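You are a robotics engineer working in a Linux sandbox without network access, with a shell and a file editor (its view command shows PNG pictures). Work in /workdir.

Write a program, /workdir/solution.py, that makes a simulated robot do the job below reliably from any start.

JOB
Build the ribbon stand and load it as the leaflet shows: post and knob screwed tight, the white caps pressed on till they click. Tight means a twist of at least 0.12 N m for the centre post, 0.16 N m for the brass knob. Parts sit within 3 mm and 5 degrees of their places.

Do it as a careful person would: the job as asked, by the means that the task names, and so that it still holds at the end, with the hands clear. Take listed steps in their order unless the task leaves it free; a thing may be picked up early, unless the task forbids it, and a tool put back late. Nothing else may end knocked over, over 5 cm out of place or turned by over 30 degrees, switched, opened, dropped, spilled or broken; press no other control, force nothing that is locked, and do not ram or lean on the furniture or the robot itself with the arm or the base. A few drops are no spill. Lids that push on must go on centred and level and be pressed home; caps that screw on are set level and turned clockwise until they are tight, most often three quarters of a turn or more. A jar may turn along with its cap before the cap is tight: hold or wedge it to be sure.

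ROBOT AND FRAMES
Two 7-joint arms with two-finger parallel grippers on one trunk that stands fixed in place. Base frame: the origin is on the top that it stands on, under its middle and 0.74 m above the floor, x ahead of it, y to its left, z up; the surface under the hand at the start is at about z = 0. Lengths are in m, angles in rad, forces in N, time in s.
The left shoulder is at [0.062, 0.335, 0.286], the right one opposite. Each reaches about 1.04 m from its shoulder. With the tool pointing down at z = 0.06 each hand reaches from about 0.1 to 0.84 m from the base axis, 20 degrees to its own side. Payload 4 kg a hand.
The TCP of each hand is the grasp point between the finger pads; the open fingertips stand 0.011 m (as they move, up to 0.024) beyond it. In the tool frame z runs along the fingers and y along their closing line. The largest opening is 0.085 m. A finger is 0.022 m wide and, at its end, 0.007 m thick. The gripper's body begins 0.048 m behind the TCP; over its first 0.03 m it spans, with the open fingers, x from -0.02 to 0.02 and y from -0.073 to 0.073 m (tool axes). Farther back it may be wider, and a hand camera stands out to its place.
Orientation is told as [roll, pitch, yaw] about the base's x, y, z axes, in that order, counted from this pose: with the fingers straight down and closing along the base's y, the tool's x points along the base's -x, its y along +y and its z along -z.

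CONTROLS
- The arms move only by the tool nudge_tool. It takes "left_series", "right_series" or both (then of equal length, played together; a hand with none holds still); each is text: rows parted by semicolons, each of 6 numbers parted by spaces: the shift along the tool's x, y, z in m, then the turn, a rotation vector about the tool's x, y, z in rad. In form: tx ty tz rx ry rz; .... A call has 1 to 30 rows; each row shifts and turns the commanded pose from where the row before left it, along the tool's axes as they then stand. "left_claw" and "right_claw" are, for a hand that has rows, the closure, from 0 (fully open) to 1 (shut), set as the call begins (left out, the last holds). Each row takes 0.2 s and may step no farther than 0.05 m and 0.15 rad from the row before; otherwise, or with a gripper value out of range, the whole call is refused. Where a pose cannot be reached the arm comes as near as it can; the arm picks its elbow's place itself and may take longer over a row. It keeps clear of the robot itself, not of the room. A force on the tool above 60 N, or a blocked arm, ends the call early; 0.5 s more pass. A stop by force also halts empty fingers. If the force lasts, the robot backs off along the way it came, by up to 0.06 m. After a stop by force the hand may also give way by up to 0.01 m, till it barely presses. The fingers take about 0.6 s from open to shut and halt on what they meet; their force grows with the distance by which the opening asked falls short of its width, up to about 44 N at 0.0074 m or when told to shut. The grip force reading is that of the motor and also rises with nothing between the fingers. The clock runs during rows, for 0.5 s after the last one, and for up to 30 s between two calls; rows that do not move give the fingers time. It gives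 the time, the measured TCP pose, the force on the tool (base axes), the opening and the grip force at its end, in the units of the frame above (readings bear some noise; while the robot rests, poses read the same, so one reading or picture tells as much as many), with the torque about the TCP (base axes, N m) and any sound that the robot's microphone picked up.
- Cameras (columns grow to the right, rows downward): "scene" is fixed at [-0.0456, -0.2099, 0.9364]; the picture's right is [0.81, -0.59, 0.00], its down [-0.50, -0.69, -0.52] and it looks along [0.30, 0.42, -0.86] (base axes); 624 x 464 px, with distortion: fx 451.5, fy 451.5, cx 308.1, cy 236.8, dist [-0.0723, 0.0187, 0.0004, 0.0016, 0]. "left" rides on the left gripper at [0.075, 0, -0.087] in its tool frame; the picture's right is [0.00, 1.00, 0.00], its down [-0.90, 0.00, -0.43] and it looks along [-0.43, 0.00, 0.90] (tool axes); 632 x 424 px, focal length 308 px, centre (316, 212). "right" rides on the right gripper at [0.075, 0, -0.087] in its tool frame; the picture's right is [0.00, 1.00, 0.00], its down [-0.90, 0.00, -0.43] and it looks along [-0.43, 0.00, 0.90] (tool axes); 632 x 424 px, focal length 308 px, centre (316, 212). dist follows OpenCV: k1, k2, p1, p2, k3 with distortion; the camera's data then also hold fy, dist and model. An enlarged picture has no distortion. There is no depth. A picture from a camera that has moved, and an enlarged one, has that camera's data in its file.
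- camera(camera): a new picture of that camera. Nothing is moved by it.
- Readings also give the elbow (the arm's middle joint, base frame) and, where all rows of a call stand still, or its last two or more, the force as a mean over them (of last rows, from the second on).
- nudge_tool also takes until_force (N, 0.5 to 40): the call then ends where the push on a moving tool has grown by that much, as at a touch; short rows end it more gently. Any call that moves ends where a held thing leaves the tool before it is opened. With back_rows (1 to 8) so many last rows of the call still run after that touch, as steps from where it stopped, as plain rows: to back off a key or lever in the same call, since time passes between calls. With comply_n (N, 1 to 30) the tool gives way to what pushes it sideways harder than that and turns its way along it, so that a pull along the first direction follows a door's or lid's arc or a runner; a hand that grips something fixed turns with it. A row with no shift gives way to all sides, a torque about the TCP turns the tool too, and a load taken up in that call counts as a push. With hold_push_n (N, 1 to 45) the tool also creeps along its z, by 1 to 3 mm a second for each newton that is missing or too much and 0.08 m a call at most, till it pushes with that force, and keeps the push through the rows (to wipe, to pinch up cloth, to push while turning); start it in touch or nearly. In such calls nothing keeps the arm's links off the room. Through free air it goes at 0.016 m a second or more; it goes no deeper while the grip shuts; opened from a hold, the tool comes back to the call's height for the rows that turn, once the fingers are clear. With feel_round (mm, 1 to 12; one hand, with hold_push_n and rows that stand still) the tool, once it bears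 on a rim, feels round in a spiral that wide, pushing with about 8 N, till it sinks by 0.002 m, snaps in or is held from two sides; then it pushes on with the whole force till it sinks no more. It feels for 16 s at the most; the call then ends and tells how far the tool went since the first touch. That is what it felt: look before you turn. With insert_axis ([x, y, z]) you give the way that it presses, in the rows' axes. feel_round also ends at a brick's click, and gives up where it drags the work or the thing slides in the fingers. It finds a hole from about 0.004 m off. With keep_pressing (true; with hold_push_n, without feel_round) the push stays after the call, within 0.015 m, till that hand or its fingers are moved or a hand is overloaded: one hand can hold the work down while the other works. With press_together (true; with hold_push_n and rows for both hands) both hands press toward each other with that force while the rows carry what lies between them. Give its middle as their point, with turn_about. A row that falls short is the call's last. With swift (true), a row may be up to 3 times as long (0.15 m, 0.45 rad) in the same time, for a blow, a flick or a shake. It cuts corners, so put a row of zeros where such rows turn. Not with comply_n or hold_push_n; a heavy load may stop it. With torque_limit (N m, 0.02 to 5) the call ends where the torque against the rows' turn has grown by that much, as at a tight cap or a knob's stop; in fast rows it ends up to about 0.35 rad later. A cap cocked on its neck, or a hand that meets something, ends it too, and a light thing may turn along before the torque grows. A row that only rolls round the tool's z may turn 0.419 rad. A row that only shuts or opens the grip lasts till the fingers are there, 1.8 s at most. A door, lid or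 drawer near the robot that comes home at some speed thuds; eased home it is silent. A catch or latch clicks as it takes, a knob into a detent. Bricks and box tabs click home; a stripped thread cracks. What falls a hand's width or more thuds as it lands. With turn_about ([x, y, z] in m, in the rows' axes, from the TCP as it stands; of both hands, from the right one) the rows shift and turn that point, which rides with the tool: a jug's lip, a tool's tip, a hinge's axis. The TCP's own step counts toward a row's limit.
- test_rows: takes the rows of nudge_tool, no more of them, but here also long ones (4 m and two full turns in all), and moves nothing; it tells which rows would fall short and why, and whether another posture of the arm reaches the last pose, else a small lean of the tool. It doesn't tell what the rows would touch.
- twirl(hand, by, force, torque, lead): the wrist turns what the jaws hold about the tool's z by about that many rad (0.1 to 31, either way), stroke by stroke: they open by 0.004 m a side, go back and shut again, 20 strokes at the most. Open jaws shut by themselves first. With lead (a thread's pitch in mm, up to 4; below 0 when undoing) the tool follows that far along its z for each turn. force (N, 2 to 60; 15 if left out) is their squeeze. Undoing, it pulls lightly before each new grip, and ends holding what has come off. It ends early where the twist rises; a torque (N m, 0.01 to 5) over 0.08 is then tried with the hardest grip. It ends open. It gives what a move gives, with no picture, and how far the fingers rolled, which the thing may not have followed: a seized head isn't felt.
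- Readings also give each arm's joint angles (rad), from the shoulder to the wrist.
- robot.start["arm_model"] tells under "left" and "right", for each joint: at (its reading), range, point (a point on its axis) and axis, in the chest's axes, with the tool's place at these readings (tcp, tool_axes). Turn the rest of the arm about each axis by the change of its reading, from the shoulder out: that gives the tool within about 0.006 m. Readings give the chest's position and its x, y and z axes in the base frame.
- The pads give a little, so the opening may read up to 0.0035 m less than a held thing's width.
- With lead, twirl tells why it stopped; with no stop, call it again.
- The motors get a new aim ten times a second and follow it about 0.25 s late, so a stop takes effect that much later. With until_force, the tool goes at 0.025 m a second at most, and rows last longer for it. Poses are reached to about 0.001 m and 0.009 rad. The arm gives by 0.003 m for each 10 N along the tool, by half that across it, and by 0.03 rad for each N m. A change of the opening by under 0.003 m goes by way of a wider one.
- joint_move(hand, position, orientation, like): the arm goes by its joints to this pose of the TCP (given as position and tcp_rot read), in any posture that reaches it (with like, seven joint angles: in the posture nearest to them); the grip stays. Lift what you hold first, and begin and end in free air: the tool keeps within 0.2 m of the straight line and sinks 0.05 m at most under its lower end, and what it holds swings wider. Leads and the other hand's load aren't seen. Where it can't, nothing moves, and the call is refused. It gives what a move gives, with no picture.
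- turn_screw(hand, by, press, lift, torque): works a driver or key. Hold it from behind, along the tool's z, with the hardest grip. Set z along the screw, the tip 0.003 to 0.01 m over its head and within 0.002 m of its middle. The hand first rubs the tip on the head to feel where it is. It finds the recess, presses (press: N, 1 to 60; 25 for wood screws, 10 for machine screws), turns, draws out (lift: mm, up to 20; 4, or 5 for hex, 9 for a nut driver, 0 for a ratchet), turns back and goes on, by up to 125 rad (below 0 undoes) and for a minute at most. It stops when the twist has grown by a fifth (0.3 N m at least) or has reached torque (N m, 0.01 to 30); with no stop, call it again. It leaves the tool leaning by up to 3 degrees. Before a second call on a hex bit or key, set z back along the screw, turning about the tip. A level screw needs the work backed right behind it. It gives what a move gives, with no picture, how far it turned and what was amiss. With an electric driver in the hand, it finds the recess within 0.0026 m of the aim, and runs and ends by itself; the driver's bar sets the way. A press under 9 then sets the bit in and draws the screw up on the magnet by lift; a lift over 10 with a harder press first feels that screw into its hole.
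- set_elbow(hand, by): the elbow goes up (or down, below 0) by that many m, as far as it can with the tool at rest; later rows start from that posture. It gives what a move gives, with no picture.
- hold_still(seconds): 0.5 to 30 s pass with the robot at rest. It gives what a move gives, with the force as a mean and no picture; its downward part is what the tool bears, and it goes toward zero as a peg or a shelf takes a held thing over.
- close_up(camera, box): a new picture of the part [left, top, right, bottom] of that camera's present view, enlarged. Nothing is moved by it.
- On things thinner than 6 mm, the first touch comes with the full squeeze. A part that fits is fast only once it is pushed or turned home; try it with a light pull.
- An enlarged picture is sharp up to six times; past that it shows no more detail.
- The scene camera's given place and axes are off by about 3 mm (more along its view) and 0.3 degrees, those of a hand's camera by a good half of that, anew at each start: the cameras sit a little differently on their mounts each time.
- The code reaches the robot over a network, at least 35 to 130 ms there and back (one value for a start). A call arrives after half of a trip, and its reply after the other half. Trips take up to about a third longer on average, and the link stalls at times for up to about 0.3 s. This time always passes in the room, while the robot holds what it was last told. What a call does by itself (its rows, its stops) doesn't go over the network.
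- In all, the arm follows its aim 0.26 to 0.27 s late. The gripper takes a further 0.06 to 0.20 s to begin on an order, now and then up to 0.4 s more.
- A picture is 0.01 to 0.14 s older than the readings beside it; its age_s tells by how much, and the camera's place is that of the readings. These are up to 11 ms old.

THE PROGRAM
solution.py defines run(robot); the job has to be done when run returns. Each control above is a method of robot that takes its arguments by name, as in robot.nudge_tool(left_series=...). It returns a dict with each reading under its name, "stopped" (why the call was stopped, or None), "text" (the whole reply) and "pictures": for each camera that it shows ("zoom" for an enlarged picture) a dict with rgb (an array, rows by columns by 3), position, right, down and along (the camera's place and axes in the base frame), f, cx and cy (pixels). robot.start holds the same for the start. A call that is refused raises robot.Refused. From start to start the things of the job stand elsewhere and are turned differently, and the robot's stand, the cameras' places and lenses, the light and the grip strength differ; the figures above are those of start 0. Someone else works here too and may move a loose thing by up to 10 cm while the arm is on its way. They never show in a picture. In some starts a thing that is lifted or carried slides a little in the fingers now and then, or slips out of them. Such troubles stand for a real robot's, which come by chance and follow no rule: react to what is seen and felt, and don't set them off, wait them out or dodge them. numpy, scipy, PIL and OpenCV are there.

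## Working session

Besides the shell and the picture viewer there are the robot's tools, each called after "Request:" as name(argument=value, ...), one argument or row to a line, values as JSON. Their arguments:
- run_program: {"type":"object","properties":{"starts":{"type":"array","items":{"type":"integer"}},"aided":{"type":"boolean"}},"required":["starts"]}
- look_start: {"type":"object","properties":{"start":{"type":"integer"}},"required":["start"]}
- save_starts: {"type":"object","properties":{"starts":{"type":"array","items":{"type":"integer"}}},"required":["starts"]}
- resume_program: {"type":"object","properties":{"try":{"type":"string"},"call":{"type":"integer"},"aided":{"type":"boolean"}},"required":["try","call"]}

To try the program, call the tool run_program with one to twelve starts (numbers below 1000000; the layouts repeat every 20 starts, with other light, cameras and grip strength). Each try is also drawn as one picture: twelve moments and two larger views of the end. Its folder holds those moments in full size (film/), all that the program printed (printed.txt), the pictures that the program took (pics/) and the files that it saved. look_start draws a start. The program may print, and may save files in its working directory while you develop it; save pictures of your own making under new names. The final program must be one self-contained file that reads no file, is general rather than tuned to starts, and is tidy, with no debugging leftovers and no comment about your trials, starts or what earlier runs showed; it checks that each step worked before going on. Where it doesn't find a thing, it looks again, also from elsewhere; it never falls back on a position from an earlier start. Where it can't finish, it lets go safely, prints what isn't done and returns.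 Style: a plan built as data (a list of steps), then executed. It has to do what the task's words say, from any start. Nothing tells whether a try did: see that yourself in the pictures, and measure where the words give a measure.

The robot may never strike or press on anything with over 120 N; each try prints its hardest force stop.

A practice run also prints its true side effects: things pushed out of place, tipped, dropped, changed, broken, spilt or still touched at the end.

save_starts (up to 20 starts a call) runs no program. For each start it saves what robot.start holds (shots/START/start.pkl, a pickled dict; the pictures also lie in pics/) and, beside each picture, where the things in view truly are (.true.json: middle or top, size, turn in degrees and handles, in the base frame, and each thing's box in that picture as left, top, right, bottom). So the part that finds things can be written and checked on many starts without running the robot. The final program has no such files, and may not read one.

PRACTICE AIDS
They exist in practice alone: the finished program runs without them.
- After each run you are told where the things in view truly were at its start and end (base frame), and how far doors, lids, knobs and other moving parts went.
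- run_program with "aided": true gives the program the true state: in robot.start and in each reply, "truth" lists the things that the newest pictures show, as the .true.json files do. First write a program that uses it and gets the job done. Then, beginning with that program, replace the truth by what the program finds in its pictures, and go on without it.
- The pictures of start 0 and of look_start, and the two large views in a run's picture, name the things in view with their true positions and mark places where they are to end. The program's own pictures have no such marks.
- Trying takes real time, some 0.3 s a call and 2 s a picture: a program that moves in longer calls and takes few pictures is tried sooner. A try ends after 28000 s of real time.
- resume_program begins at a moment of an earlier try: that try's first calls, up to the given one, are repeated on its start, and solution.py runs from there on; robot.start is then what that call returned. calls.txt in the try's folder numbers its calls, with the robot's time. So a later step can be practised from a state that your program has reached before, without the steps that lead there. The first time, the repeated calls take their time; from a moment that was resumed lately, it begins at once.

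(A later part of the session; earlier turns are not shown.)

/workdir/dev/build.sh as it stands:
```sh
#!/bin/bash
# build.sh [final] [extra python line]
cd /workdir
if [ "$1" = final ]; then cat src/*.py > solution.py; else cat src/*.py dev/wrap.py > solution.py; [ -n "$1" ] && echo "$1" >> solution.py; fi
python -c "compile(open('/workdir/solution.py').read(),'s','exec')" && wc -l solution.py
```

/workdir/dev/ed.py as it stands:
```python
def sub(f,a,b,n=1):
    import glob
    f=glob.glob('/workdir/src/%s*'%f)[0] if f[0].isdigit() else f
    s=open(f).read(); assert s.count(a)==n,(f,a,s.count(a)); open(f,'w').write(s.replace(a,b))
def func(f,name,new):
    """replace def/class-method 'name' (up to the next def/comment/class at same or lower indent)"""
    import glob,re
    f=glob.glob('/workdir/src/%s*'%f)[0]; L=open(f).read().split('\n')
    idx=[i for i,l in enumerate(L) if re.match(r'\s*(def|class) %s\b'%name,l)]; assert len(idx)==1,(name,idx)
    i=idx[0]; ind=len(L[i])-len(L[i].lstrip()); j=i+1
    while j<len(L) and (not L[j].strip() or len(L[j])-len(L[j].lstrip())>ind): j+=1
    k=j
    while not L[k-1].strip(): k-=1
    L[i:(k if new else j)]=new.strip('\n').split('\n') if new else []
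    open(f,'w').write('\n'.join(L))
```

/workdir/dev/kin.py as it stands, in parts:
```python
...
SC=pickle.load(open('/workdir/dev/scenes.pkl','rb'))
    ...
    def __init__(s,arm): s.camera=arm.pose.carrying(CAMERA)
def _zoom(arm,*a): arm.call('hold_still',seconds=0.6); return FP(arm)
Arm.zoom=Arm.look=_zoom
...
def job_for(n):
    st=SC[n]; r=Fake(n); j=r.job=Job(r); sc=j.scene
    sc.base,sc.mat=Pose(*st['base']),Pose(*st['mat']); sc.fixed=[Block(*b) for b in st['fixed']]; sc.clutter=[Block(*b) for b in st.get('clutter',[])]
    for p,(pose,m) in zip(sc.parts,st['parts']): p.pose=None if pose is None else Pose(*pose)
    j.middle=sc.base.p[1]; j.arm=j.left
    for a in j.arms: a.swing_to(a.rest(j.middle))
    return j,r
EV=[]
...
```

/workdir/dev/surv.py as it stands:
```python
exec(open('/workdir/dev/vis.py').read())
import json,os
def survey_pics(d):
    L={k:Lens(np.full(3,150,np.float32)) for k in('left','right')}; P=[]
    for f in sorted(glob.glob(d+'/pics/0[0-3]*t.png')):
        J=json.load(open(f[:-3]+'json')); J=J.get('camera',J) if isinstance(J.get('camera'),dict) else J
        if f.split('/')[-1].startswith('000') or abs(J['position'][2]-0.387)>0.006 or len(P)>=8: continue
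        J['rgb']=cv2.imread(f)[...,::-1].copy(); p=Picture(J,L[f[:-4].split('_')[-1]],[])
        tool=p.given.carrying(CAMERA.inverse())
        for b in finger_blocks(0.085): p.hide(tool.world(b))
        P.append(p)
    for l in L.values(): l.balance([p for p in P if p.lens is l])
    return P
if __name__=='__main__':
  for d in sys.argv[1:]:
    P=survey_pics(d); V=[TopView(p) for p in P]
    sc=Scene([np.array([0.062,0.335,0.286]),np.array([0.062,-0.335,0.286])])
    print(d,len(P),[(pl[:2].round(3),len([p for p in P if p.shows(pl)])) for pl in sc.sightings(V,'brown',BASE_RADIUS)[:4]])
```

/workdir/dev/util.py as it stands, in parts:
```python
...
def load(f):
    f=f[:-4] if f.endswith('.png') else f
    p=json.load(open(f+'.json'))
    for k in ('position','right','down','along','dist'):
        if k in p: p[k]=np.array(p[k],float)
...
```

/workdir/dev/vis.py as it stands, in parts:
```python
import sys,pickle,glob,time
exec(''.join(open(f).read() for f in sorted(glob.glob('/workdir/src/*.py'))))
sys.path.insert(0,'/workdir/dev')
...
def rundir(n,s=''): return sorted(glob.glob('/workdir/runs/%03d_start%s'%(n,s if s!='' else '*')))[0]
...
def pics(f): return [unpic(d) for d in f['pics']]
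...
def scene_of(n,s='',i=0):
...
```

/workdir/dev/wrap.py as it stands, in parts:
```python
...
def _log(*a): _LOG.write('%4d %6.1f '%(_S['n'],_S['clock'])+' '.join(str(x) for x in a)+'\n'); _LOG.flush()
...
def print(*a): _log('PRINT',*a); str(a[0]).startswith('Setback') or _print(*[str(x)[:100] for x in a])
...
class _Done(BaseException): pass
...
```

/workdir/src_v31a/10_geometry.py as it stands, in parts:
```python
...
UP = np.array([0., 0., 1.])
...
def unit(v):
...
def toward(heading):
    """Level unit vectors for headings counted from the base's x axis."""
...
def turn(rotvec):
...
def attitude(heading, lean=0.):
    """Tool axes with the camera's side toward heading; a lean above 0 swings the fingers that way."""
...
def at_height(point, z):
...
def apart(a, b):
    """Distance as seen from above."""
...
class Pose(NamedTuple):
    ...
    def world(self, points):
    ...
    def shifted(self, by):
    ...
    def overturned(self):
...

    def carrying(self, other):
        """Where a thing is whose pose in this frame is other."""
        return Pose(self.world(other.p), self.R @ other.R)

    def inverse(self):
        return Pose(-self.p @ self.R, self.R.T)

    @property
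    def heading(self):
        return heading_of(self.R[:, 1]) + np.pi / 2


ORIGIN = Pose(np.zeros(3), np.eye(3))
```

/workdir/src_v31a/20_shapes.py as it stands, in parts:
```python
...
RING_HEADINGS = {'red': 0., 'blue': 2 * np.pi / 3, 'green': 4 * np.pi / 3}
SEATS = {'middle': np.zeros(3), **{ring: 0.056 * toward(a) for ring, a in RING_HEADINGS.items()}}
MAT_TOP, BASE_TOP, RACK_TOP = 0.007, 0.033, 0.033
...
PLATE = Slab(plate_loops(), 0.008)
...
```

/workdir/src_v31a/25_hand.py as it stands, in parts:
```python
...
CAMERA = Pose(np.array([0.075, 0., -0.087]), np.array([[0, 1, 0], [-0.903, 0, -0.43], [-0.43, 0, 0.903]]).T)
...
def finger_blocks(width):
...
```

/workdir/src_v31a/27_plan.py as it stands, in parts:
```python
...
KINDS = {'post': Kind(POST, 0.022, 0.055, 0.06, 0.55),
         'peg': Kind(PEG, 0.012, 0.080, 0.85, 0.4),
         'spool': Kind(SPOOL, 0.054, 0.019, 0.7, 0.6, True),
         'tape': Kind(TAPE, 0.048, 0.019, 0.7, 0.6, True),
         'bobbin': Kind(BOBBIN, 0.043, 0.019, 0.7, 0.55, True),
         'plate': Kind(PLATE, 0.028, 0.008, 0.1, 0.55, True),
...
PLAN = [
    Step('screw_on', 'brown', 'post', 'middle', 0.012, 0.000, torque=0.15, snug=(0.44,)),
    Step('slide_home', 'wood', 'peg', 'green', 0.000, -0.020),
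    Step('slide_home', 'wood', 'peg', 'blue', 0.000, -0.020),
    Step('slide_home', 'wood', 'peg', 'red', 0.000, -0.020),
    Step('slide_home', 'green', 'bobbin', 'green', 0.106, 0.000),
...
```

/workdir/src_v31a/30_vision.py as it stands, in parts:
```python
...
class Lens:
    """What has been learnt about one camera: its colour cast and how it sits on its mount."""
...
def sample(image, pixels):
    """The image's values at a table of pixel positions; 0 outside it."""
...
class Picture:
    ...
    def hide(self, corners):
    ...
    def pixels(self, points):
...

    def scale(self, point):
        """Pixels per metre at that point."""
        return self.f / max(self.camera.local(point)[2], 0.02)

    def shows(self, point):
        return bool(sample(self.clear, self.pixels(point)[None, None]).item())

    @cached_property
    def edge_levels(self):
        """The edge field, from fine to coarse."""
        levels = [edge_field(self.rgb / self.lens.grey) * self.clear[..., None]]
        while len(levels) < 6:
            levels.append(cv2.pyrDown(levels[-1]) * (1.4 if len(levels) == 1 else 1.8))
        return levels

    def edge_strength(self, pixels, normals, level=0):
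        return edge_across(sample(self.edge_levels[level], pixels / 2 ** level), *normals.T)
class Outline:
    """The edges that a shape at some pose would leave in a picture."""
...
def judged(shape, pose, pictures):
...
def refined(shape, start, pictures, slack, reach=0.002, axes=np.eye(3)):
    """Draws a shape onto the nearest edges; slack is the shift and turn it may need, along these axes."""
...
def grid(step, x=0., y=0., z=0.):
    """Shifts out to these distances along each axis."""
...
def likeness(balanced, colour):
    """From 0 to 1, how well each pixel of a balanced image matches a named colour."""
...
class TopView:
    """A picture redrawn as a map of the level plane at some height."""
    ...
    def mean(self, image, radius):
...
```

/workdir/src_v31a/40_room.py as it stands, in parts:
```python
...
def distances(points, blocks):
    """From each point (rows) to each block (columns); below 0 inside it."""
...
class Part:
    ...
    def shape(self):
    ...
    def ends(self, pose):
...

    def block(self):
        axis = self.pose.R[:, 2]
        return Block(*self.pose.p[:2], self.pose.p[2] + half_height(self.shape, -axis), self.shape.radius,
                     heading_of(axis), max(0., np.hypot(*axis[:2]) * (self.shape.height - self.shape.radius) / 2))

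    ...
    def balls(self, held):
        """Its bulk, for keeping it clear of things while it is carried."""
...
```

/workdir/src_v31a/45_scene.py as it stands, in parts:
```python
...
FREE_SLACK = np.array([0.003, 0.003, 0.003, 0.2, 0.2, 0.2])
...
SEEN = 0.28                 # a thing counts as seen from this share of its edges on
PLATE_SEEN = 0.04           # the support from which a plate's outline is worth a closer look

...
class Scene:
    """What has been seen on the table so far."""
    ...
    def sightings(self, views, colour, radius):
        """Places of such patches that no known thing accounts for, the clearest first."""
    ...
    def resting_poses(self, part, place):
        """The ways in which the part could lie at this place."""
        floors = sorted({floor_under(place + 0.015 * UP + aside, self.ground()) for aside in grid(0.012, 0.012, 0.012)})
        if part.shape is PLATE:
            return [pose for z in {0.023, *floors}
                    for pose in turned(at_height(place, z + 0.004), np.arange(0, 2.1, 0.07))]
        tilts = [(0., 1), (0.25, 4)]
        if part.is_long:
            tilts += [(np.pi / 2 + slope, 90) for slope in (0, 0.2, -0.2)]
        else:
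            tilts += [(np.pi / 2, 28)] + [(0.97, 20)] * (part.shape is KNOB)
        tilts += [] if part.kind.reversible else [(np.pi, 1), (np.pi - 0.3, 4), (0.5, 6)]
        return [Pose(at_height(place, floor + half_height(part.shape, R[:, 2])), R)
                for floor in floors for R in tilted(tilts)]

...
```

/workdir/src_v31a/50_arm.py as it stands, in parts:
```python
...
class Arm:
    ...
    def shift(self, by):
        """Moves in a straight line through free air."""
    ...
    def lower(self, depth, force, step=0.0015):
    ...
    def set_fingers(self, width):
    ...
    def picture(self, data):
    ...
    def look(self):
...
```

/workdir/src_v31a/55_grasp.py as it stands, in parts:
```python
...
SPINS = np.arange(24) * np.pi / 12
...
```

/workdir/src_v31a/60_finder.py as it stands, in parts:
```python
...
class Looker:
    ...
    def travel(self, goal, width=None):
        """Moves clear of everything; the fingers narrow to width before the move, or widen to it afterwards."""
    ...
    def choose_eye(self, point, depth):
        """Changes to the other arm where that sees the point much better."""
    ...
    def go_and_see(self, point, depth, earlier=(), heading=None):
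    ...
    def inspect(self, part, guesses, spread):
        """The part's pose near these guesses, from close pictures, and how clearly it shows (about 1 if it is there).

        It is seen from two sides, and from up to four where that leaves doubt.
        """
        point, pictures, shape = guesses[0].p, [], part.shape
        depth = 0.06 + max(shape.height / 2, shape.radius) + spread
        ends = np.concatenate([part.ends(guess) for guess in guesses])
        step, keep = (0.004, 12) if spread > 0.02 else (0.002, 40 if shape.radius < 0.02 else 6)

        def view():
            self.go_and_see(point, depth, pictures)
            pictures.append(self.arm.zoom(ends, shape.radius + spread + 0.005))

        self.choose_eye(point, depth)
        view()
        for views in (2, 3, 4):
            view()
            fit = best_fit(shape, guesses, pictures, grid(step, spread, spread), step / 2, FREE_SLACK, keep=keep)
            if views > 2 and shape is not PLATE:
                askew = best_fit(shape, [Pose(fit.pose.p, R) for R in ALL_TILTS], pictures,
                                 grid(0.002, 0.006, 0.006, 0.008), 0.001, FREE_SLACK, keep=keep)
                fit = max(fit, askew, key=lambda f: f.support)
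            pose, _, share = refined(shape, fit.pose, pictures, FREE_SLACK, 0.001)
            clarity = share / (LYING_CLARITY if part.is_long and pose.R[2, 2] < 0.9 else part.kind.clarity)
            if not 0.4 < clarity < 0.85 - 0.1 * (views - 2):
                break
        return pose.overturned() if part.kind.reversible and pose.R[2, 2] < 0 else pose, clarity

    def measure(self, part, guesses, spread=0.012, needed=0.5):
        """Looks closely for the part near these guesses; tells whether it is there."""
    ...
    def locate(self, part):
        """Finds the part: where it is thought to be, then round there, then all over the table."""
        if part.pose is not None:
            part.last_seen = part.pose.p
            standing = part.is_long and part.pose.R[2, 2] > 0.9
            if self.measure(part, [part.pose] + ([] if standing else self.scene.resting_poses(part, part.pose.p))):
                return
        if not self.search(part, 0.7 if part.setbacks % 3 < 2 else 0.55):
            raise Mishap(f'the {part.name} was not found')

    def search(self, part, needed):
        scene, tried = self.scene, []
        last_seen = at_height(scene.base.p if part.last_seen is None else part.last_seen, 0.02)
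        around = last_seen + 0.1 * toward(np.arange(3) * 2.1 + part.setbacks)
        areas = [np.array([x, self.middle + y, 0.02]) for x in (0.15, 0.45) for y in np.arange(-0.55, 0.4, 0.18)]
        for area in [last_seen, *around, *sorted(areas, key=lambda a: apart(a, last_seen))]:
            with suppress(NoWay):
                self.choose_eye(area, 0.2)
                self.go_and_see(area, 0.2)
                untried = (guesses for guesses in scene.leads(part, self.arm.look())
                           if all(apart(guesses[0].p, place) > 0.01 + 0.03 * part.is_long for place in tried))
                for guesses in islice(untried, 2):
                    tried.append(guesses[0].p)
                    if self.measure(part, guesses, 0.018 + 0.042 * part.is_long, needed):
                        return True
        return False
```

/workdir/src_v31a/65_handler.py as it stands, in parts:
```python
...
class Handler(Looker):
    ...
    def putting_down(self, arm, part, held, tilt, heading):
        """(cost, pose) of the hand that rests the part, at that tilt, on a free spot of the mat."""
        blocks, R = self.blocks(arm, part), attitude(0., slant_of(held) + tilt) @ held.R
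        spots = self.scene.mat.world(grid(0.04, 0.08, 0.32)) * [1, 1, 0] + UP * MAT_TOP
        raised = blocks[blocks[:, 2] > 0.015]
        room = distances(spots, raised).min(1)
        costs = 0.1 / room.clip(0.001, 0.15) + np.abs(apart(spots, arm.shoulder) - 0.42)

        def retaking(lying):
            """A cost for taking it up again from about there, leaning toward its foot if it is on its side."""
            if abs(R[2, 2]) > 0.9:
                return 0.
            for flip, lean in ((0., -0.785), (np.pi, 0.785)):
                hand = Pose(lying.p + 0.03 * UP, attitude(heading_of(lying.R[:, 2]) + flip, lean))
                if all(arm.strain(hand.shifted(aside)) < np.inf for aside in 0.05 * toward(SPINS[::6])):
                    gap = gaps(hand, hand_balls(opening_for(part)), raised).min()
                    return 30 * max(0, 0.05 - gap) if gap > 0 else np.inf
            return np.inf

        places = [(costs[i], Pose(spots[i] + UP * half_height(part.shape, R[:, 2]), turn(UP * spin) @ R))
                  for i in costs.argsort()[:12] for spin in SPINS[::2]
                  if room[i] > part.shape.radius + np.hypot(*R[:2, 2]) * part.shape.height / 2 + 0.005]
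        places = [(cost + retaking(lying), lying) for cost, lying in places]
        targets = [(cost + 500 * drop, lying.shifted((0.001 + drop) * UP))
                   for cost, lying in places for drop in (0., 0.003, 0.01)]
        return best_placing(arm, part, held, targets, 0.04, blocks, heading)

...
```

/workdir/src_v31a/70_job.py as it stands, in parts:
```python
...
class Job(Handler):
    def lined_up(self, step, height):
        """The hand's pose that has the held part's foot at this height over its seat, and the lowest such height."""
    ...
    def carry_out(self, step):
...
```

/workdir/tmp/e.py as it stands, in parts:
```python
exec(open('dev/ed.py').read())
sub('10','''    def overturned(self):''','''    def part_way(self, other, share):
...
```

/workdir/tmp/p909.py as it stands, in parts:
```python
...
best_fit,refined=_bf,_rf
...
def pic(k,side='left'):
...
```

```bash
cd /workdir && python - <<'E'
exec(open('dev/ed.py').read())
sub('65','''                  for i in costs.argsort()[:12] for spin in SPINS[::2]
                  if room[i] > part.shape.radius + np.hypot(*R[:2, 2]) * part.shape.height / 2 + 0.005]
        places = [(cost + retaking(lying), lying) for cost, lying in places]
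''','''                  for i in costs.argsort()[:12] for spin in SPINS[::2]]
        places = [(cost + retaking(lying), lying) for cost, lying in places
                  if distances(np.linspace(*part.ends(lying), 7), raised).min() > part.shape.radius + 0.005]
''')
func('45','leads','''
    def leads(self, part, picture, area):
        """For each place in the picture where the part may be, the likeliest first, the poses that it may have."""
        if part.colour in ('brown', 'wood'):        # like the base and the rack, so its outline has to tell
            return [[pose, *self.resting_poses(part, pose.p)] for pose in self.outlined(part, picture, area)]
        places = self.sightings([TopView(picture)], part.colour, part.shape.radius)
        return [self.resting_poses(part, place) for place in places]

    def outlined(self, part, picture, area):
        """Poses round this area at which the picture shows both the part's colour and its outline, the best first."""
        for other in self.parts:
            if other.is_long and other.pose is not None:
                picture.hide(other.balls(other.pose)[:, :3])
        tint = likeness(picture.rgb / picture.lens.grey, part.colour) * picture.clear
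        shifts, rough = grid(0.003, 0.018, 0.018), []
        for spot in area + grid(0.039, 0.16, 0.16):
            here = []
            for guess in self.resting_poses(part, spot) if distances(spot, [self.table]).item() < 0 else ():
                tinted = shifts[sample(tint, picture.pixels(part.core(guess) + shifts[:, None])).mean(1) > 0.6]
                if len(tinted):
                    support = Outline(part.shape, guess, picture).support(tinted, 0.0015)
                    here.append((support.max(), guess.shifted(tinted[support.argmax()])))
            rough += sorted(here, key=lambda entry: -entry[0])[:3]
        fits = [refined(part.shape, pose, [picture], FREE_SLACK, 0.004)
                for _, pose in sorted(rough, key=lambda entry: -entry[0])[:40]]
        DBG[:] = sorted(fits, key=lambda fit: -fit.support)
        return [fit.pose for fit in sorted(fits, key=lambda fit: -fit.support) if fit.support > WORTH_A_LOOK]
''')
sub('45',"PLATE_SEEN = 0.04           # the support from which a plate's outline is worth a closer look","WORTH_A_LOOK = 0.02         # the support from which an outline is looked at more closely")
sub('60',"scene.leads(part, self.arm.look())","scene.leads(part, self.arm.look(), area)")
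sub('40','''    def block(self):''','''    def core(self, pose):
        """Points well within its outline."""
        if self.shape is PLATE:
            return pose.world([share * SEATS[ring] for ring in RING_HEADINGS for share in (0.25, 0.5, 0.75)])
        return np.linspace(*self.ends(pose), 12)[1:9]

    def block(self):''')
E
cat > tmp/t2.py <<'E'
exec(open('/workdir/dev/vis.py').read())
import json,re,os
cv2.setNumThreads(1)
DBG=[]
CASES={61:[(0,102,165,(0.3532,0.308,0.0855)),(1,236,419,(0.262,0.278,0.039))],63:[(0,100,116,(0.3736,0.0407,0.0595)),(1,182,221,(0.325,-0.023,0.096))],66:[(0,107,123,(0.398,0.378,0.0595)),(0,133,170,(0.327,0.26,0.0855)),(1,239,269,(0.373,0.377,0.07))],
69:[(0,101,117,(0.3915,0.267,0.0595)),(1,187,305,(0.335,0.2,0.096))],74:[(0,103,132,(0.358,0.315,0.0855)),(1,202,232,(0.36,0.349,0.07))],78:[(0,104,120,(0.33,0.47,0.018)),(1,219,239,(0.383,0.397,0.07))]}
for n in map(int,sys.argv[1:]):
  D=rundir(45,n); S=pickle.load(open(D+'/states.pkl','rb'))
  for i,a,b,true in CASES[n]:
    sc=scene_of(45,n,i); sc.table=sc.table._replace(y=sc.base.p[1]-0.14,half_y=0.64); part=sc.parts[i]; part.pose=None; st=S[sorted(S)[i]]; true=np.array(true)
    for f in [f for f in sorted(glob.glob(D+'/pics/*t.png')) if a<int(os.path.basename(f)[:3])<b][:3]:
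        g,e=st['lens']['right' in f]; J=json.load(open(f[:-3]+'json')); J['rgb']=cv2.imread(f)[...,::-1].copy(); p=Picture(J,Lens(g,Pose(*e)),[]); tool=p.given.carrying(CAMERA.inverse())
        for blk in finger_blocks(0.085): p.hide(tool.world(blk))
        d=tool.R[:,2]; area=tool.world([0.035,0,0]); area=area+d*(0.02-area[2])/d[2]
        t=time.time(); L=sc.outlined(part,p,area); hit=[k for k,x in enumerate(DBG) if np.linalg.norm(x.pose.p-true)<0.03]; bad=[x for x in DBG if np.linalg.norm(x.pose.p-true)>=0.03]
        print(n,part.name,f[-12:-4],'%.0fs'%(time.time()-t),'off %.2f'%apart(area,true),p.shows(true),'rank',hit[:1],hit and '%s %.3f %.2f'%(((DBG[hit[0]].pose.p-true)*1000).round(),*DBG[hit[0]][1:]),'| false',bad and '%s %.3f %.2f'%(bad[0].pose.p.round(2),*bad[0][1:]),flush=True)
E
python tmp/t2.py 61 63 66 > tmp/o1 2>&1 & python tmp/t2.py 69 74 78; wait; cat tmp/o1
```

```text
69 wood peg 232_left 12s off 0.07 True rank [11] [  4. -18.  -0.] 0.003 0.27 | false [0.25 0.13 0.05] 0.029 0.35
69 wood peg 261_left 14s off 0.17 False rank [27] [18.  3. -1.] -0.005 0.23 | false [0.44 0.41 0.02] 0.057 0.50
69 wood peg 293_left 12s off 0.10 False rank [] [] | false [0.31 0.39 0.07] 0.011 0.30
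74 wood peg 203_left 12s off 0.14 True rank [] [] | false [0.26 0.24 0.1 ] 0.051 0.54
78 wood peg 221_left 11s off 0.19 False rank [] [] | false [0.3  0.21 0.09] 0.004 0.28
61 brown post 140_left 16s off 0.07 True rank [0] [-1.  1. -3.] 0.069 0.50 | false [0.43 0.47 0.08] 0.037 0.43
61 wood peg 238_left 9s off 0.07 True rank [] [] | false [0.28 0.22 0.09] 0.008 0.32
61 wood peg 242_left 7s off 0.06 True rank [] [] | false [0.33 0.23 0.05] 0.002 0.26
61 wood peg 288_left 13s off 0.04 True rank [0] [1. 2. 8.] 0.147 0.74 | false [0.3  0.24 0.05] 0.042 0.40
66 brown post 144_left 18s off 0.06 True rank [] [] | false [0.4  0.38 0.06] 0.059 0.46
66 wood peg 240_left 10s off 0.17 False rank [2] [ 19.   2. -23.] 0.009 0.32 | false [0.35 0.32 0.01] 0.014 0.31
66 wood peg 244_left 11s off 0.17 True rank [] [] | false [0.28 0.21 0.1 ] 0.064 0.81
```

```bash
cd /workdir && for n in 63 66 74; do ls runs/045_start$n/pics/[1-3]*.png | xargs -n1 basename | sed 's/.png//' | tr '\n' ' '; echo; done; python - <<'E'
import cv2,numpy as np
fs=['66/pics/244','66/pics/240','66/pics/144','61/pics/238','61/pics/242','69/pics/232','74/pics/203','78/pics/221','69/pics/261']
ims=[cv2.resize(cv2.imread('runs/045_start%s_left.png'%f),(474,318)) for f in fs]
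for f,i in zip(fs,ims): cv2.putText(i,f,(3,14),0,0.5,(255,0,255),1)
cv2.imwrite('tmp/m.png',np.vstack([np.hstack(ims[i:i+3]) for i in (0,3,6)]))
E
```

```text
102_zoom 107_zoom 110_zoom 114_zoom 131_zoom 134_left 137_zoom 141_zoom 146_zoom 154_zoom 156_zoom 165_zoom 168_zoom 178_left 182_left 190_zoom 193_zoom 197_zoom 200_zoom 204_zoom 221_zoom 224_left 227_zoom 231_zoom 235_zoom 238_zoom 242_zoom 245_zoom 249_left 252_zoom 256_zoom 262_zoom 272_zoom 276_zoom 279_zoom 283_zoom 295_zoom 297_zoom 307_zoom 311_zoom 
101_zoom 105_zoom 110_zoom 116_zoom 119_zoom 124_zoom 141_zoom 144_left 147_zoom 151_zoom 156_zoom 170_zoom 173_left 177_zoom 180_zoom 184_zoom 187_zoom 192_left 195_zoom 199_zoom 204_zoom 209_zoom 216_zoom 218_zoom 227_zoom 230_zoom 240_left 244_left 254_zoom 257_zoom 260_zoom 266_zoom 270_zoom 286_zoom 289_left 292_zoom 295_zoom 298_zoom 302_zoom 306_zoom 311_zoom 317_zoom 320_zoom 325_zoom 329_zoom 339_zoom 341_zoom 355_zoom 358_zoom 
105_zoom 112_zoom 115_zoom 120_zoom 136_zoom 140_left 143_zoom 146_zoom 150_zoom 155_zoom 159_zoom 162_zoom 167_zoom 176_zoom 178_zoom 186_zoom 189_zoom 199_left 203_left 213_zoom 217_zoom 220_zoom 225_zoom 230_zoom 247_zoom 250_left 253_zoom 256_zoom 259_zoom 262_zoom 267_zoom 272_zoom 278_zoom 281_zoom 286_zoom 291_zoom 300_zoom 302_zoom 310_zoom 313_zoom 
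```

View /workdir/tmp/m.png

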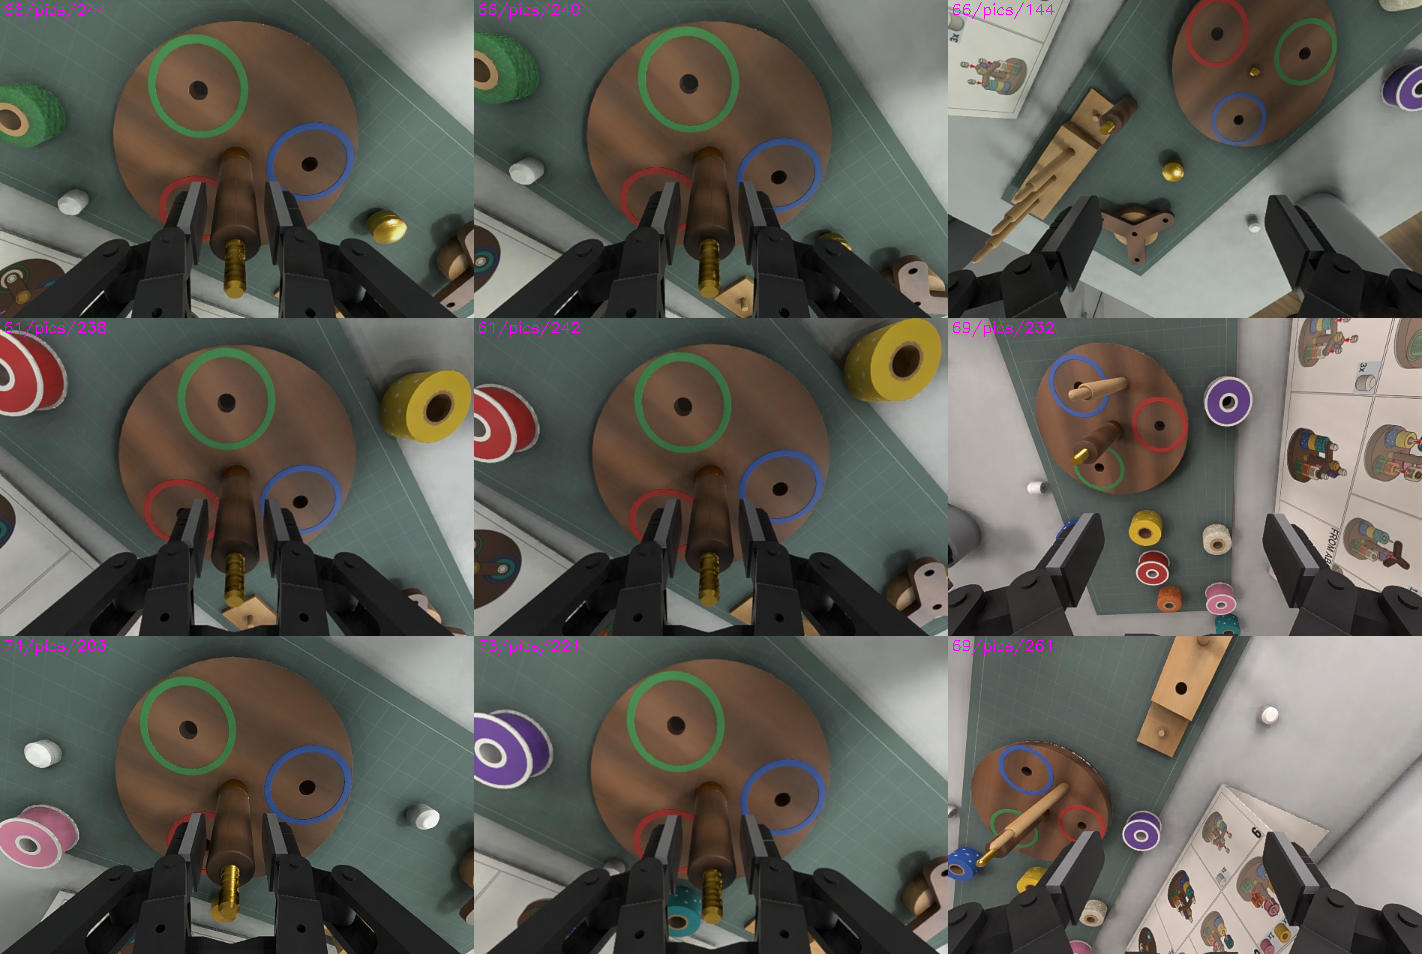

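```bash
cd /workdir && python - <<'E'
exec(open('dev/ed.py').read())
func('45','outlined','''
    def outlined(self, part, picture, area):
        """Poses round this area at which the picture shows both the part's colour and its outline, the best first."""
        for other in self.parts:
            if other.is_long and other.pose is not None:
                picture.hide(other.balls(other.pose)[:, :3])
        tint = likeness(picture.rgb / picture.lens.grey, part.colour) * picture.clear
        shifts, rough = grid(0.003, 0.018, 0.018), []
        for spot in area + grid(0.039, 0.16, 0.16):
            for guess in self.resting_poses(part, spot) if distances(spot, [self.table]).item() < 0 else ():
                tinted = shifts[sample(tint, picture.pixels(part.core(guess) + shifts[:, None])).mean(1) > 0.5]
                if len(tinted):
                    support = Outline(part.shape, guess, picture).support(tinted, 0.0015)
                    rough.append((support.max(), guess.shifted(tinted[support.argmax()])))
        poses = [pose for _, pose in sorted(rough, key=lambda entry: -entry[0])]
        upright = [pose for pose in poses[60:] if abs(pose.R[2, 2]) > 0.99]     # from above, little of these shows
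        fits = [refined(part.shape, pose, [picture], FREE_SLACK, 0.003) for pose in poses[:60] + upright[:20]]
        DBG[:] = sorted(fits, key=lambda fit: -fit.support)
        return [fit.pose for fit in sorted(fits, key=lambda fit: -fit.support) if fit.support > WORTH_A_LOOK]
''')
s=open('tmp/t2.py').read()
s=s.replace("[f for f in sorted(glob.glob(D+'/pics/*t.png')) if a<int(os.path.basename(f)[:3])<b][:3]","wide(D,i,a)[:4]")
s=s.replace("for n in map",'''def wide(D,i,a):
    out=[[]]
    for f in sorted(glob.glob(D+'/pics/[1-9]*t.png')):
        if json.load(open(f[:-3]+'json'))['position'][2]<0.22:
            if len(out)==1: out.append([])
        else: out[-1].append(f)
    return out[i][:1] if a==107 else out[i][1:] if a==133 else out[i]
for n in map''')
s=s.replace("'| false'","'| at true',(lambda g:'%.2f %.3f %.2f'%(sample(likeness(p.rgb/p.lens.grey,part.colour)*p.clear,p.pixels(part.core(g)[None])).mean(),*refined(part.shape,g,[p],FREE_SLACK)[1:]))(Pose(true,np.eye(3))),'| false'")
open('tmp/t2.py','w').write(s)
E
python tmp/t2.py 61 63 66 > tmp/o1 2>&1 & python tmp/t2.py 69 74 78; wait; cat tmp/o1
```

```text
69 brown post 137_left 23s off 0.07 True rank [0] [-0.  0.  0.] 0.070 0.51 | at true 0.85 0.070 0.51 | false [0.36 0.19 0.08] 0.014 0.32
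69 wood peg 232_left 16s off 0.07 True rank [1] [ 2. -0. -2.] 0.024 0.39 | at true 1.00 0.026 0.40 | false [0.24 0.15 0.04] 0.032 0.36
69 wood peg 261_left 18s off 0.17 False rank [7] [ 3.  4. -1.] 0.035 0.54 | at true 0.50 0.040 0.58 | false [0.44 0.41 0.02] 0.057 0.50
69 wood peg 293_left 15s off 0.10 False rank [0] [ 0.  1. -1.] 0.022 0.60 | at true 0.62 0.028 0.72 | false [0.29 0.17 0.1 ] 0.016 0.33
69 wood peg 333_left 14s off 0.03 True rank [0] [0. 0. 1.] 0.018 0.36 | at true 0.99 0.018 0.36 | false [0.33 0.13 0.05] 0.017 0.32
74 brown post 140_left 18s off 0.07 True rank [0] [ -3.  -1. -25.] 0.037 0.43 | at true 0.87 0.037 0.39 | false [0.25 0.28 0.05] 0.022 0.32
74 wood peg 250_left 12s off 0.08 True rank [0] [ 1. -0.  1.] 0.025 0.41 | at true 0.98 0.025 0.40 | false [0.39 0.28 0.01] 0.016 0.30
78 brown post 141_left 20s off 0.20 True rank [] [] | at true 0.27 -0.042 0.08 | false [0.31 0.42 0.02] 0.094 0.56
78 wood peg 266_left 15s off 0.07 True rank [1] [ 0. -0.  1.] 0.026 0.41 | at true 1.00 0.026 0.41 | false [0.33 0.28 0.05] 0.027 0.37
61 brown post 140_left 21s off 0.07 True rank [0] [-1.  1. -3.] 0.069 0.50 | at true 0.87 0.070 0.50 | false [0.43 0.47 0.08] 0.027 0.41
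61 brown post 177_left 20s off 0.11 True rank [0] [-0.  2.  3.] 0.044 0.43 | at true 0.90 0.043 0.42 | false [0.31 0.5  0.06] 0.031 0.41
61 brown post 193_left 18s off 0.07 True rank [0] [ 0.  0. -0.] 0.029 0.38 | at true 0.62 0.031 0.39 | false [0.3  0.23 0.08] 0.011 0.31
61 wood peg 288_left 16s off 0.04 True rank [0] [1. 2. 1.] 0.151 0.74 | at true 0.99 -0.016 0.11 | false [0.24 0.31 0.03] 0.036 0.42
61 wood peg 317_left 11s off 0.13 True rank [0] [-14.   4. -24.] 0.121 0.77 | at true 0.80 -0.063 -0.05 | false [0.23 0.3  0.01] 0.089 0.60
61 wood peg 357_left 10s off 0.07 True rank [0] [1. 2. 4.] 0.163 0.80 | at true 1.00 0.003 0.27 | false [0.29 0.24 0.05] 0.074 0.50
61 wood peg 94_right 16s off 0.05 True rank [0] [-0. -0. -0.] 0.172 0.81 | at true 0.97 -0.037 -0.04 | false [0.43 0.42 0.05] 0.096 0.52
63 brown post 134_left 18s off 0.08 True rank [0] [ 1.  1. -4.] 0.071 0.51 | at true 0.86 0.071 0.51 | false [ 0.35 -0.04  0.06] 0.024 0.36
63 wood peg 224_left 13s off 0.08 True rank [2] [-1.  1. -2.] 0.024 0.38 | at true 1.00 0.024 0.38 | false [ 0.36 -0.08  0.09] 0.039 0.54
63 wood peg 249_left 17s off 0.13 True rank [20] [-18. -17.   0.] 0.015 0.35 | at true 1.00 0.011 0.30 | false [ 0.28 -0.06  0.04] 0.038 0.49
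66 brown post 144_left 16s off 0.08 True rank [0] [ 0.  1. -3.] 0.059 0.46 | at true 0.63 0.059 0.46 | false [0.4  0.44 0.09] 0.025 0.40
66 brown post 173_left 16s off 0.06 True rank [0] [ 1. -0.  0.] 0.051 0.44 | at true 0.87 0.051 0.44 | false [0.41 0.46 0.09] 0.034 0.44
66 brown post 192_left 12s off 0.09 True rank [0] [-1. -1.  0.] 0.025 0.43 | at true 0.87 0.023 0.38 | false [0.27 0.3  0.08] 0.006 0.28
66 wood peg 289_left 15s off 0.08 True rank [0] [ 0. -1.  1.] 0.039 0.50 | at true 1.00 0.039 0.50 | false [0.4  0.45 0.01] 0.027 0.42
```

```bash
cd /workdir && python - <<'E'
exec(open('dev/ed.py').read())
sub('45','''        upright = [pose for pose in poses[60:] if abs(pose.R[2, 2]) > 0.99]     # from above, little of these shows
        fits = [refined(part.shape, pose, [picture], FREE_SLACK, 0.003) for pose in poses[:60] + upright[:20]]
        DBG[:] = sorted(fits, key=lambda fit: -fit.support)
        return [fit.pose for fit in sorted(fits, key=lambda fit: -fit.support) if fit.support > WORTH_A_LOOK]
''','''        upright = [pose for pose in poses[60:] if abs(pose.R[2, 2]) > 0.99]
        fits = [refined(part.shape, pose, [picture], FREE_SLACK, 0.003) for pose in poses[:60] + upright[:20]]
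        fits.sort(key=lambda fit: -fit.support - 0.02 * fit.pose.stands)    # from above, little shows of what stands
        return [fit.pose for fit in fits if fit.support > WORTH_A_LOOK]
''')
sub('45',"WORTH_A_LOOK = 0.02 ","WORTH_A_LOOK = 0.015")
sub('45','''            return [[pose, *self.resting_poses(part, pose.p)] for pose in self.outlined(part, picture, area)]
''','''            return ([pose] + [guess for guess in self.resting_poses(part, pose.p) if guess.stands == pose.stands]
                    for pose in self.outlined(part, picture, area))
''')
sub('45',"        return [self.resting_poses(part, place) for place in places]","        return (self.resting_poses(part, place) for place in places)")
sub('45','''        tint = likeness(picture.rgb / picture.lens.grey, part.colour) * picture.clear
''','''        tint = picture.tint(part.colour)
''')
sub('45','''            return [pose for z in {0.023, *floors}
''','''            on_stand = (0.12, 0.139) if apart(place, self.base.p) < 0.04 else ()
            return [pose for z in {0.023, *floors, *on_stand}
''')
sub('30','''    @cached_property
    def edge_levels''','''    def tint(self, colour):
        return likeness(self.rgb / self.lens.grey, colour) * self.clear

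    @cached_property
    def edge_levels''')
sub('10','''    @property
    def heading(self):''','''    @property
    def stands(self):
        return abs(self.R[2, 2]) > 0.85

    @property
    def heading(self):''')
sub('60','''            pose, _, share = refined(shape, fit.pose, pictures, FREE_SLACK, 0.001)
''','''            if part.is_long and not fit.pose.stands:    # a lying rod fits nearly as well slid along, or end for end
                slid = np.outer(np.arange(-0.05, 0.051, 0.001), fit.pose.R[:, 2])
                fit = best_fit(shape, [fit.pose, fit.pose.overturned()], pictures, slid, 0.0007, FREE_SLACK)
                if np.mean([sample(p.tint(part.colour), p.pixels(part.core(fit.pose))[None]) for p in pictures]) < 0.4:
                    return fit.pose, 0.                 # only a straight line, such as the mat's border
            pose, _, share = refined(shape, fit.pose, pictures, FREE_SLACK, 0.001)
''')
sub('60',"0.018 + 0.042 * part.is_long, needed):","0.045 if part.is_long and not guesses[0].stands else 0.018, needed):")
E
cat > tmp/t1.py <<'E'
exec(open('/workdir/dev/vis.py').read())
cv2.setNumThreads(1)
for n in (61,63,66,69,74,78):
  F=fits(45,n)
  for k,f in F.items():
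    if f['shape'] in('PEG','POST') and f['who'].startswith('inspect') and not f['pose'].stands and f['share']>0.4 and np.linalg.norm(f['pose'].p-f['guess'].p)<0.003:
        part=Part('',KINDS[f['shape'].lower()],'wood' if f['shape']=='PEG' else 'brown'); P=pics(f); q=f['pose']
        g=best_fit(f['S'],[q,q.overturned()],P,np.outer(np.arange(-0.05,0.051,0.001),q.R[:,2]),0.0007,FREE_SLACK); g=refined(f['S'],g.pose,P,FREE_SLACK,0.001)
        print(n,k,f['shape'],len(P),q.p.round(3),'%.2f ->'%f['share'],g.pose.p.round(3),g.pose.R[:,2].round(2),'%.2f'%g.share,'tint',[round(float(sample(p.tint(part.colour),p.pixels(part.core(g.pose))[None]).mean()),2) for p in P])
FUZZ=1
exec(open('/workdir/dev/kin.py').read().split('\n',1)[1])
S=pickle.load(open(rundir(45,61)+'/states.pkl','rb')); SC[1]=S[sorted(S)[1]]
j,r=job_for(1); part=j.scene.parts[1]; part.pose=Pose(np.array([0.2616,0.2779,0.039]),turn(np.cross(UP,unit(np.array([-0.609,0.793,0])))*np.pi/2)); r.step=PLAN[1]
j.carry_out(r.step); print(EV,part.mounted)
E
cat > tmp/t3.py <<'E'
exec(open('tmp/p909.py').read())
cv2.setNumThreads(1)
for k in (666,681,691,700,703,723,735,822):
    p=pic(k); d=p.tool.R[:,2]; area=p.tool.world([0.035,0,0]); area=area+d*(0.02-area[2])/d[2]
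    t=time.time(); L=list(sc.leads(part,p,area)); print(k,area[:2].round(2),'%.1fs'%(time.time()-t),len(L),[(g[0].p.round(3),g[0].R[:,2].round(2),round(judged(PLATE,g[0],[p]).support,2)) for g in L[:1]+[g for g in L if apart(g[0].p,(0.34,0.448))>0.03][:1]],flush=True)
E
python tmp/t3.py > tmp/o1 2>&1 & python tmp/t1.py; wait; sed 's/array//g;s/np.float64//g' tmp/o1
```

```text
61 52 PEG 2 [-0.1    0.099  0.019] 0.42 -> [-0.122  0.099  0.019] [-1.    0.    0.01] 0.47 tint [0.82, 0.49]
61 70 PEG 2 [0.262 0.28  0.03 ] 0.49 -> [0.262 0.28  0.031] [-0.59  0.8   0.13] 0.50 tint [0.72, 0.59]
61 73 PEG 3 [0.268 0.276 0.026] 0.45 -> [0.267 0.276 0.027] [-0.61  0.79 -0.07] 0.44 tint [0.61, 0.99, 0.98]
61 78 PEG 2 [0.28  0.259 0.038] 0.59 -> [0.263 0.281 0.038] [-0.61  0.79  0.01] 0.77 tint [0.96, 0.99]
61 91 PEG 3 [0.518 0.282 0.008] 0.43 -> [0.518 0.282 0.008] [0.12 0.98 0.14] 0.43 tint [0.0, 0.0, 0.0]
61 96 PEG 2 [0.454 0.475 0.042] 0.45 -> [0.454 0.475 0.04 ] [ 0.   -1.   -0.02] 0.55 tint [0.0, 0.0]
61 99 PEG 3 [0.464 0.504 0.003] 0.45 -> [0.464 0.504 0.003] [0.   0.99 0.17] 0.44 tint [0.0, 0.0, 0.0]
61 102 PEG 4 [0.455 0.474 0.051] 0.41 -> [0.455 0.474 0.051] [ 0.   -1.   -0.03] 0.41 tint [0.0, 0.0, 0.0, 0.0]
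61 104 PEG 2 [0.262 0.278 0.039] 0.75 -> [0.262 0.278 0.039] [-0.61  0.79 -0.  ] 0.75 tint [0.99, 0.99]
61 106 PEG 2 [0.275 0.261 0.039] 0.64 -> [0.261 0.278 0.039] [-0.61  0.79 -0.  ] 0.75 tint [0.98, 0.87]
61 108 PEG 2 [0.286 0.246 0.038] 0.47 -> [0.262 0.278 0.039] [-0.61  0.79  0.  ] 0.71 tint [0.99, 0.96]
61 111 PEG 3 [0.289 0.242 0.038] 0.47 -> [0.262 0.278 0.039] [-0.61  0.79  0.  ] 0.72 tint [0.99, 0.96, 0.75]
61 114 PEG 4 [0.286 0.246 0.039] 0.49 -> [0.262 0.278 0.039] [-0.61  0.79  0.  ] 0.71 tint [0.99, 0.96, 0.74, 0.99]
63 45 PEG 2 [0.204 0.249 0.011] 0.56 -> [0.205 0.201 0.013] [ 0.06 -0.99  0.15] 0.57 tint [0.0, 0.0]
66 48 PEG 2 [0.459 0.454 0.016] 0.52 -> [0.459 0.454 0.016] [0.   1.   0.01] 0.50 tint [0.0, 0.0]
66 51 PEG 3 [0.456 0.453 0.027] 0.43 -> [0.456 0.453 0.027] [-0.01 -1.   -0.02] 0.42 tint [0.0, 0.0, 0.0]
66 54 PEG 4 [0.459 0.45  0.007] 0.47 -> [0.458 0.399 0.007] [ 0.  1. -0.] 0.51 tint [0.0, 0.0, 0.0, 0.0]
69 50 PEG 3 [0.462 0.414 0.047] 0.43 -> [0.462 0.409 0.048] [-0.   -1.    0.01] 0.43 tint [0.0, 0.0, 0.0]
69 51 PEG 3 [0.462 0.414 0.047] 0.43 -> [0.462 0.41  0.048] [ 0.   -1.    0.01] 0.43 tint [0.0, 0.0, 0.0]
69 54 PEG 4 [0.462 0.403 0.048] 0.40 -> [0.462 0.405 0.048] [ 0.   -1.    0.01] 0.39 tint [0.0, 0.0, 0.0, 0.0]
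69 56 PEG 2 [0.456 0.358 0.036] 0.49 -> [0.456 0.362 0.036] [-0. -1. -0.] 0.49 tint [0.0, 0.0]
69 59 PEG 3 [0.457 0.364 0.021] 0.46 -> [0.457 0.364 0.021] [-0.   -1.   -0.01] 0.45 tint [0.0, 0.0, 0.0]
69 62 PEG 4 [0.457 0.364 0.02 ] 0.40 -> [0.457 0.369 0.02 ] [ 0.    1.   -0.01] 0.40 tint [0.0, 0.0, 0.0, 0.0]
69 72 PEG 2 [0.201 0.258 0.006] 0.43 -> [0.201 0.297 0.005] [ 0.  1. -0.] 0.44 tint [0.0, 0.0]
69 75 PEG 3 [0.201 0.231 0.004] 0.45 -> [0.201 0.231 0.004] [-0.  1. -0.] 0.46 tint [0.0, 0.0, 0.0]
69 78 PEG 4 [0.201 0.254 0.004] 0.45 -> [0.201 0.297 0.004] [ 0.  1. -0.] 0.45 tint [0.0, 0.0, 0.0, 0.0]
69 82 PEG 2 [0.459 0.346 0.007] 0.53 -> [0.459 0.299 0.007] [-0.  1.  0.] 0.59 tint [0.0, 0.0]
69 84 PEG 3 [0.459 0.301 0.007] 0.54 -> [0.459 0.299 0.007] [-0.  1.  0.] 0.53 tint [0.0, 0.0, 0.0]
69 85 PEG 3 [0.459 0.3   0.007] 0.53 -> [0.459 0.299 0.007] [-0.  1.  0.] 0.53 tint [0.0, 0.0, 0.0]
74 45 PEG 2 [0.46  0.404 0.015] 0.46 -> [0.459 0.404 0.014] [0.01 1.   0.04] 0.47 tint [0.0, 0.0]
74 50 PEG 4 [0.459 0.4   0.007] 0.50 -> [0.459 0.4   0.007] [-0.    1.   -0.02] 0.49 tint [0.0, 0.0, 0.0, 0.0]
74 51 PEG 4 [0.459 0.399 0.007] 0.49 -> [0.459 0.4   0.007] [-0.    1.   -0.02] 0.49 tint [0.0, 0.0, 0.0, 0.0]
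78 20 POST 2 [0.313 0.417 0.018] 0.60 -> [0.313 0.417 0.018] [ 0.43  0.9  -0.02] 0.60 tint [0.87, 0.87]
Setback: 'FP' object has no attribute 'tint'.
Setback: 'FP' object has no attribute 'tint'.
[] False
666 [0.29 0.36] 2.4s 0 []
681 [0.29 0.56] 3.6s 7 [(([0.343, 0.447, 0.021]), ([-0.27, -0.04,  0.96]), (0.27))]
691 [0.24 0.37] 2.5s 0 []
700 [0.34 0.27] 2.5s 7 [(([0.342, 0.447, 0.021]), ([-0.24, -0.07,  0.97]), (0.24))]
703 [0.44 0.43] 3.5s 20 [(([0.341, 0.447, 0.017]), ([-0.2 , -0.03,  0.98]), (0.19))]
723 [0.4  0.26] 3.7s 5 [(([0.341, 0.438, 0.028]), ([-0.1 ,  0.01,  1.  ]), (0.09))]
735 [0.22 0.31] 2.1s 8 [(([0.34 , 0.45 , 0.015]), ([-0.27, -0.09,  0.96]), (0.21))]
822 [0.26 0.45] 2.5s 8 [(([0.339, 0.451, 0.021]), ([-0.28, -0.03,  0.96]), (0.31))]
```

```bash
cd /workdir && python - <<'E'
exec(open('dev/ed.py').read())
func('60','search','''
    def search(self, part, needed):
        def spread(guess):
            return 0.045 if part.is_long and not guess.stands else 0.018

        def is_new(guesses):
            return all(np.linalg.norm(guesses[0].p - guess.p) > 0.6 * spread(guess) for guess in tried)

        scene, tried = self.scene, []
        last_seen = at_height(scene.base.p if part.last_seen is None else part.last_seen, 0.02)
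        around = last_seen + 0.1 * toward(np.arange(3) * 2.1 + part.setbacks)
        areas = [np.array([x, self.middle + y, 0.02]) for x in (0.15, 0.45) for y in np.arange(-0.55, 0.4, 0.18)]
        for area in [last_seen, *around, *sorted(areas, key=lambda a: apart(a, last_seen))]:
            with suppress(NoWay):
                self.choose_eye(area, 0.2)
                self.go_and_see(area, 0.2)
                for guesses in islice(filter(is_new, scene.leads(part, self.arm.look(), area)), 2 + part.is_long):
                    tried.append(guesses[0])
                    if self.measure(part, guesses, spread(guesses[0]), needed):
                        return True
        return False
''')
sub('60','''            standing = part.is_long and part.pose.R[2, 2] > 0.9
''','''            standing = part.is_long and part.pose.stands
''')
sub('60',"LYING_CLARITY if part.is_long and pose.R[2, 2] < 0.9 else","LYING_CLARITY if part.is_long and not pose.stands else")
sub('dev/kin.py',"def _zoom(arm","    def tint(s,c): return np.ones((5,5),np.float32)\n    def pixels(s,p): return np.ones_like(p)[...,:2]\ndef _zoom(arm")
E
cat > tmp/t1.py <<'E'
FUZZ=1
exec(open('/workdir/dev/kin.py').read())
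S=pickle.load(open(rundir(45,61)+'/states.pkl','rb')); SC[1]=S[sorted(S)[1]]
j,r=job_for(1); part=j.scene.parts[1]; part.pose=Pose(np.array([0.2616,0.2779,0.039]),turn(np.cross(UP,unit(np.array([-0.609,0.793,0])))*np.pi/2)); r.step=PLAN[1]
j.carry_out(r.step); print(EV,part.mounted)
E
python tmp/t1.py > tmp/o1 2>&1 & python dev/kin.py 9 15; wait; cat tmp/o1
cat > tmp/extra.py <<'E'
PLAN[:3]=[PLAN[1],PLAN[2],PLAN[0]]
_f0=Scene.find_fixtures
def _ff(s,*a):
    _f0(s,*a); P=s.parts; q=[p.pose.p for p in P[:3]]
    for p,x in zip(P[:3],q[1:]+q[:1]): p.pose=Pose(at_height(x,0.013+p.shape.height/2),np.eye(3))
Scene.find_fixtures=_ff
Job.take_stock=lambda s:None
_e0=Job.engage; _dropped=set()
def _engage(s,step,*a):
    arm=s.arm
    if _t.time()-_S['t0']>900: raise _Done()
    if step not in _dropped:
        _dropped.add(step); g=s.lined_up(step,BASE_TOP+step.entry+0.03)[0]; k=np.random.default_rng().uniform(0.25,0.75); _log('DROP',k)
        R=arm.pose.R if step.seat=='green' else attitude(arm.pose.heading,0.3)
        try: s.travel(Pose(at_height(arm.pose.p+k*(g.p-arm.pose.p),max(g.p[2],arm.pose.p[2])+0.02),R))
        except NoWay: s.travel(g)
        arm.set_fingers(0.06); arm.shift(UP*0.05); arm.set_fingers(0.)
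    if step.kind=='post': raise _Done()
    return _e0(s,step,*a)
Job.engage=_engage
_l0=Arm.look
def _look(s):
    if _t.time()-_S['t0']>1000: raise _Done()
    return _l0(s)
Arm.look=_look
E
dev/build.sh "$(cat tmp/extra.py)"; python dev/undef.py | grep -v "unused local"
```

```text
9 sim 1022 calls 616 cpu 27 ['put plate', 'put knob', 'put knob', 'put cap', 'put cap']
15 sim 871 calls 525 cpu 19 []
['put peg'] True
1957 solution.py
unused globals {'run'}
unused methods set()
long lines []
```

```bash
cd /workdir && sed 's#/workdir/src/#/workdir/src_v30/#' dev/vis.py > tmp/vis30.py && sed 's#dev/vis.py#tmp/vis30.py#' dev/kin.py > tmp/kin30.py && python tmp/kin30.py 9 15; (python dev/kin.py > tmp/kin_all.txt 2>&1; python tmp/kin30.py > tmp/kin_30.txt 2>&1) > /dev/null 2>&1 &
```

```text
9 sim 1022 calls 616 cpu 24 ['put plate', 'put knob', 'put knob', 'put cap', 'put cap']
15 sim 871 calls 525 cpu 14 []
```

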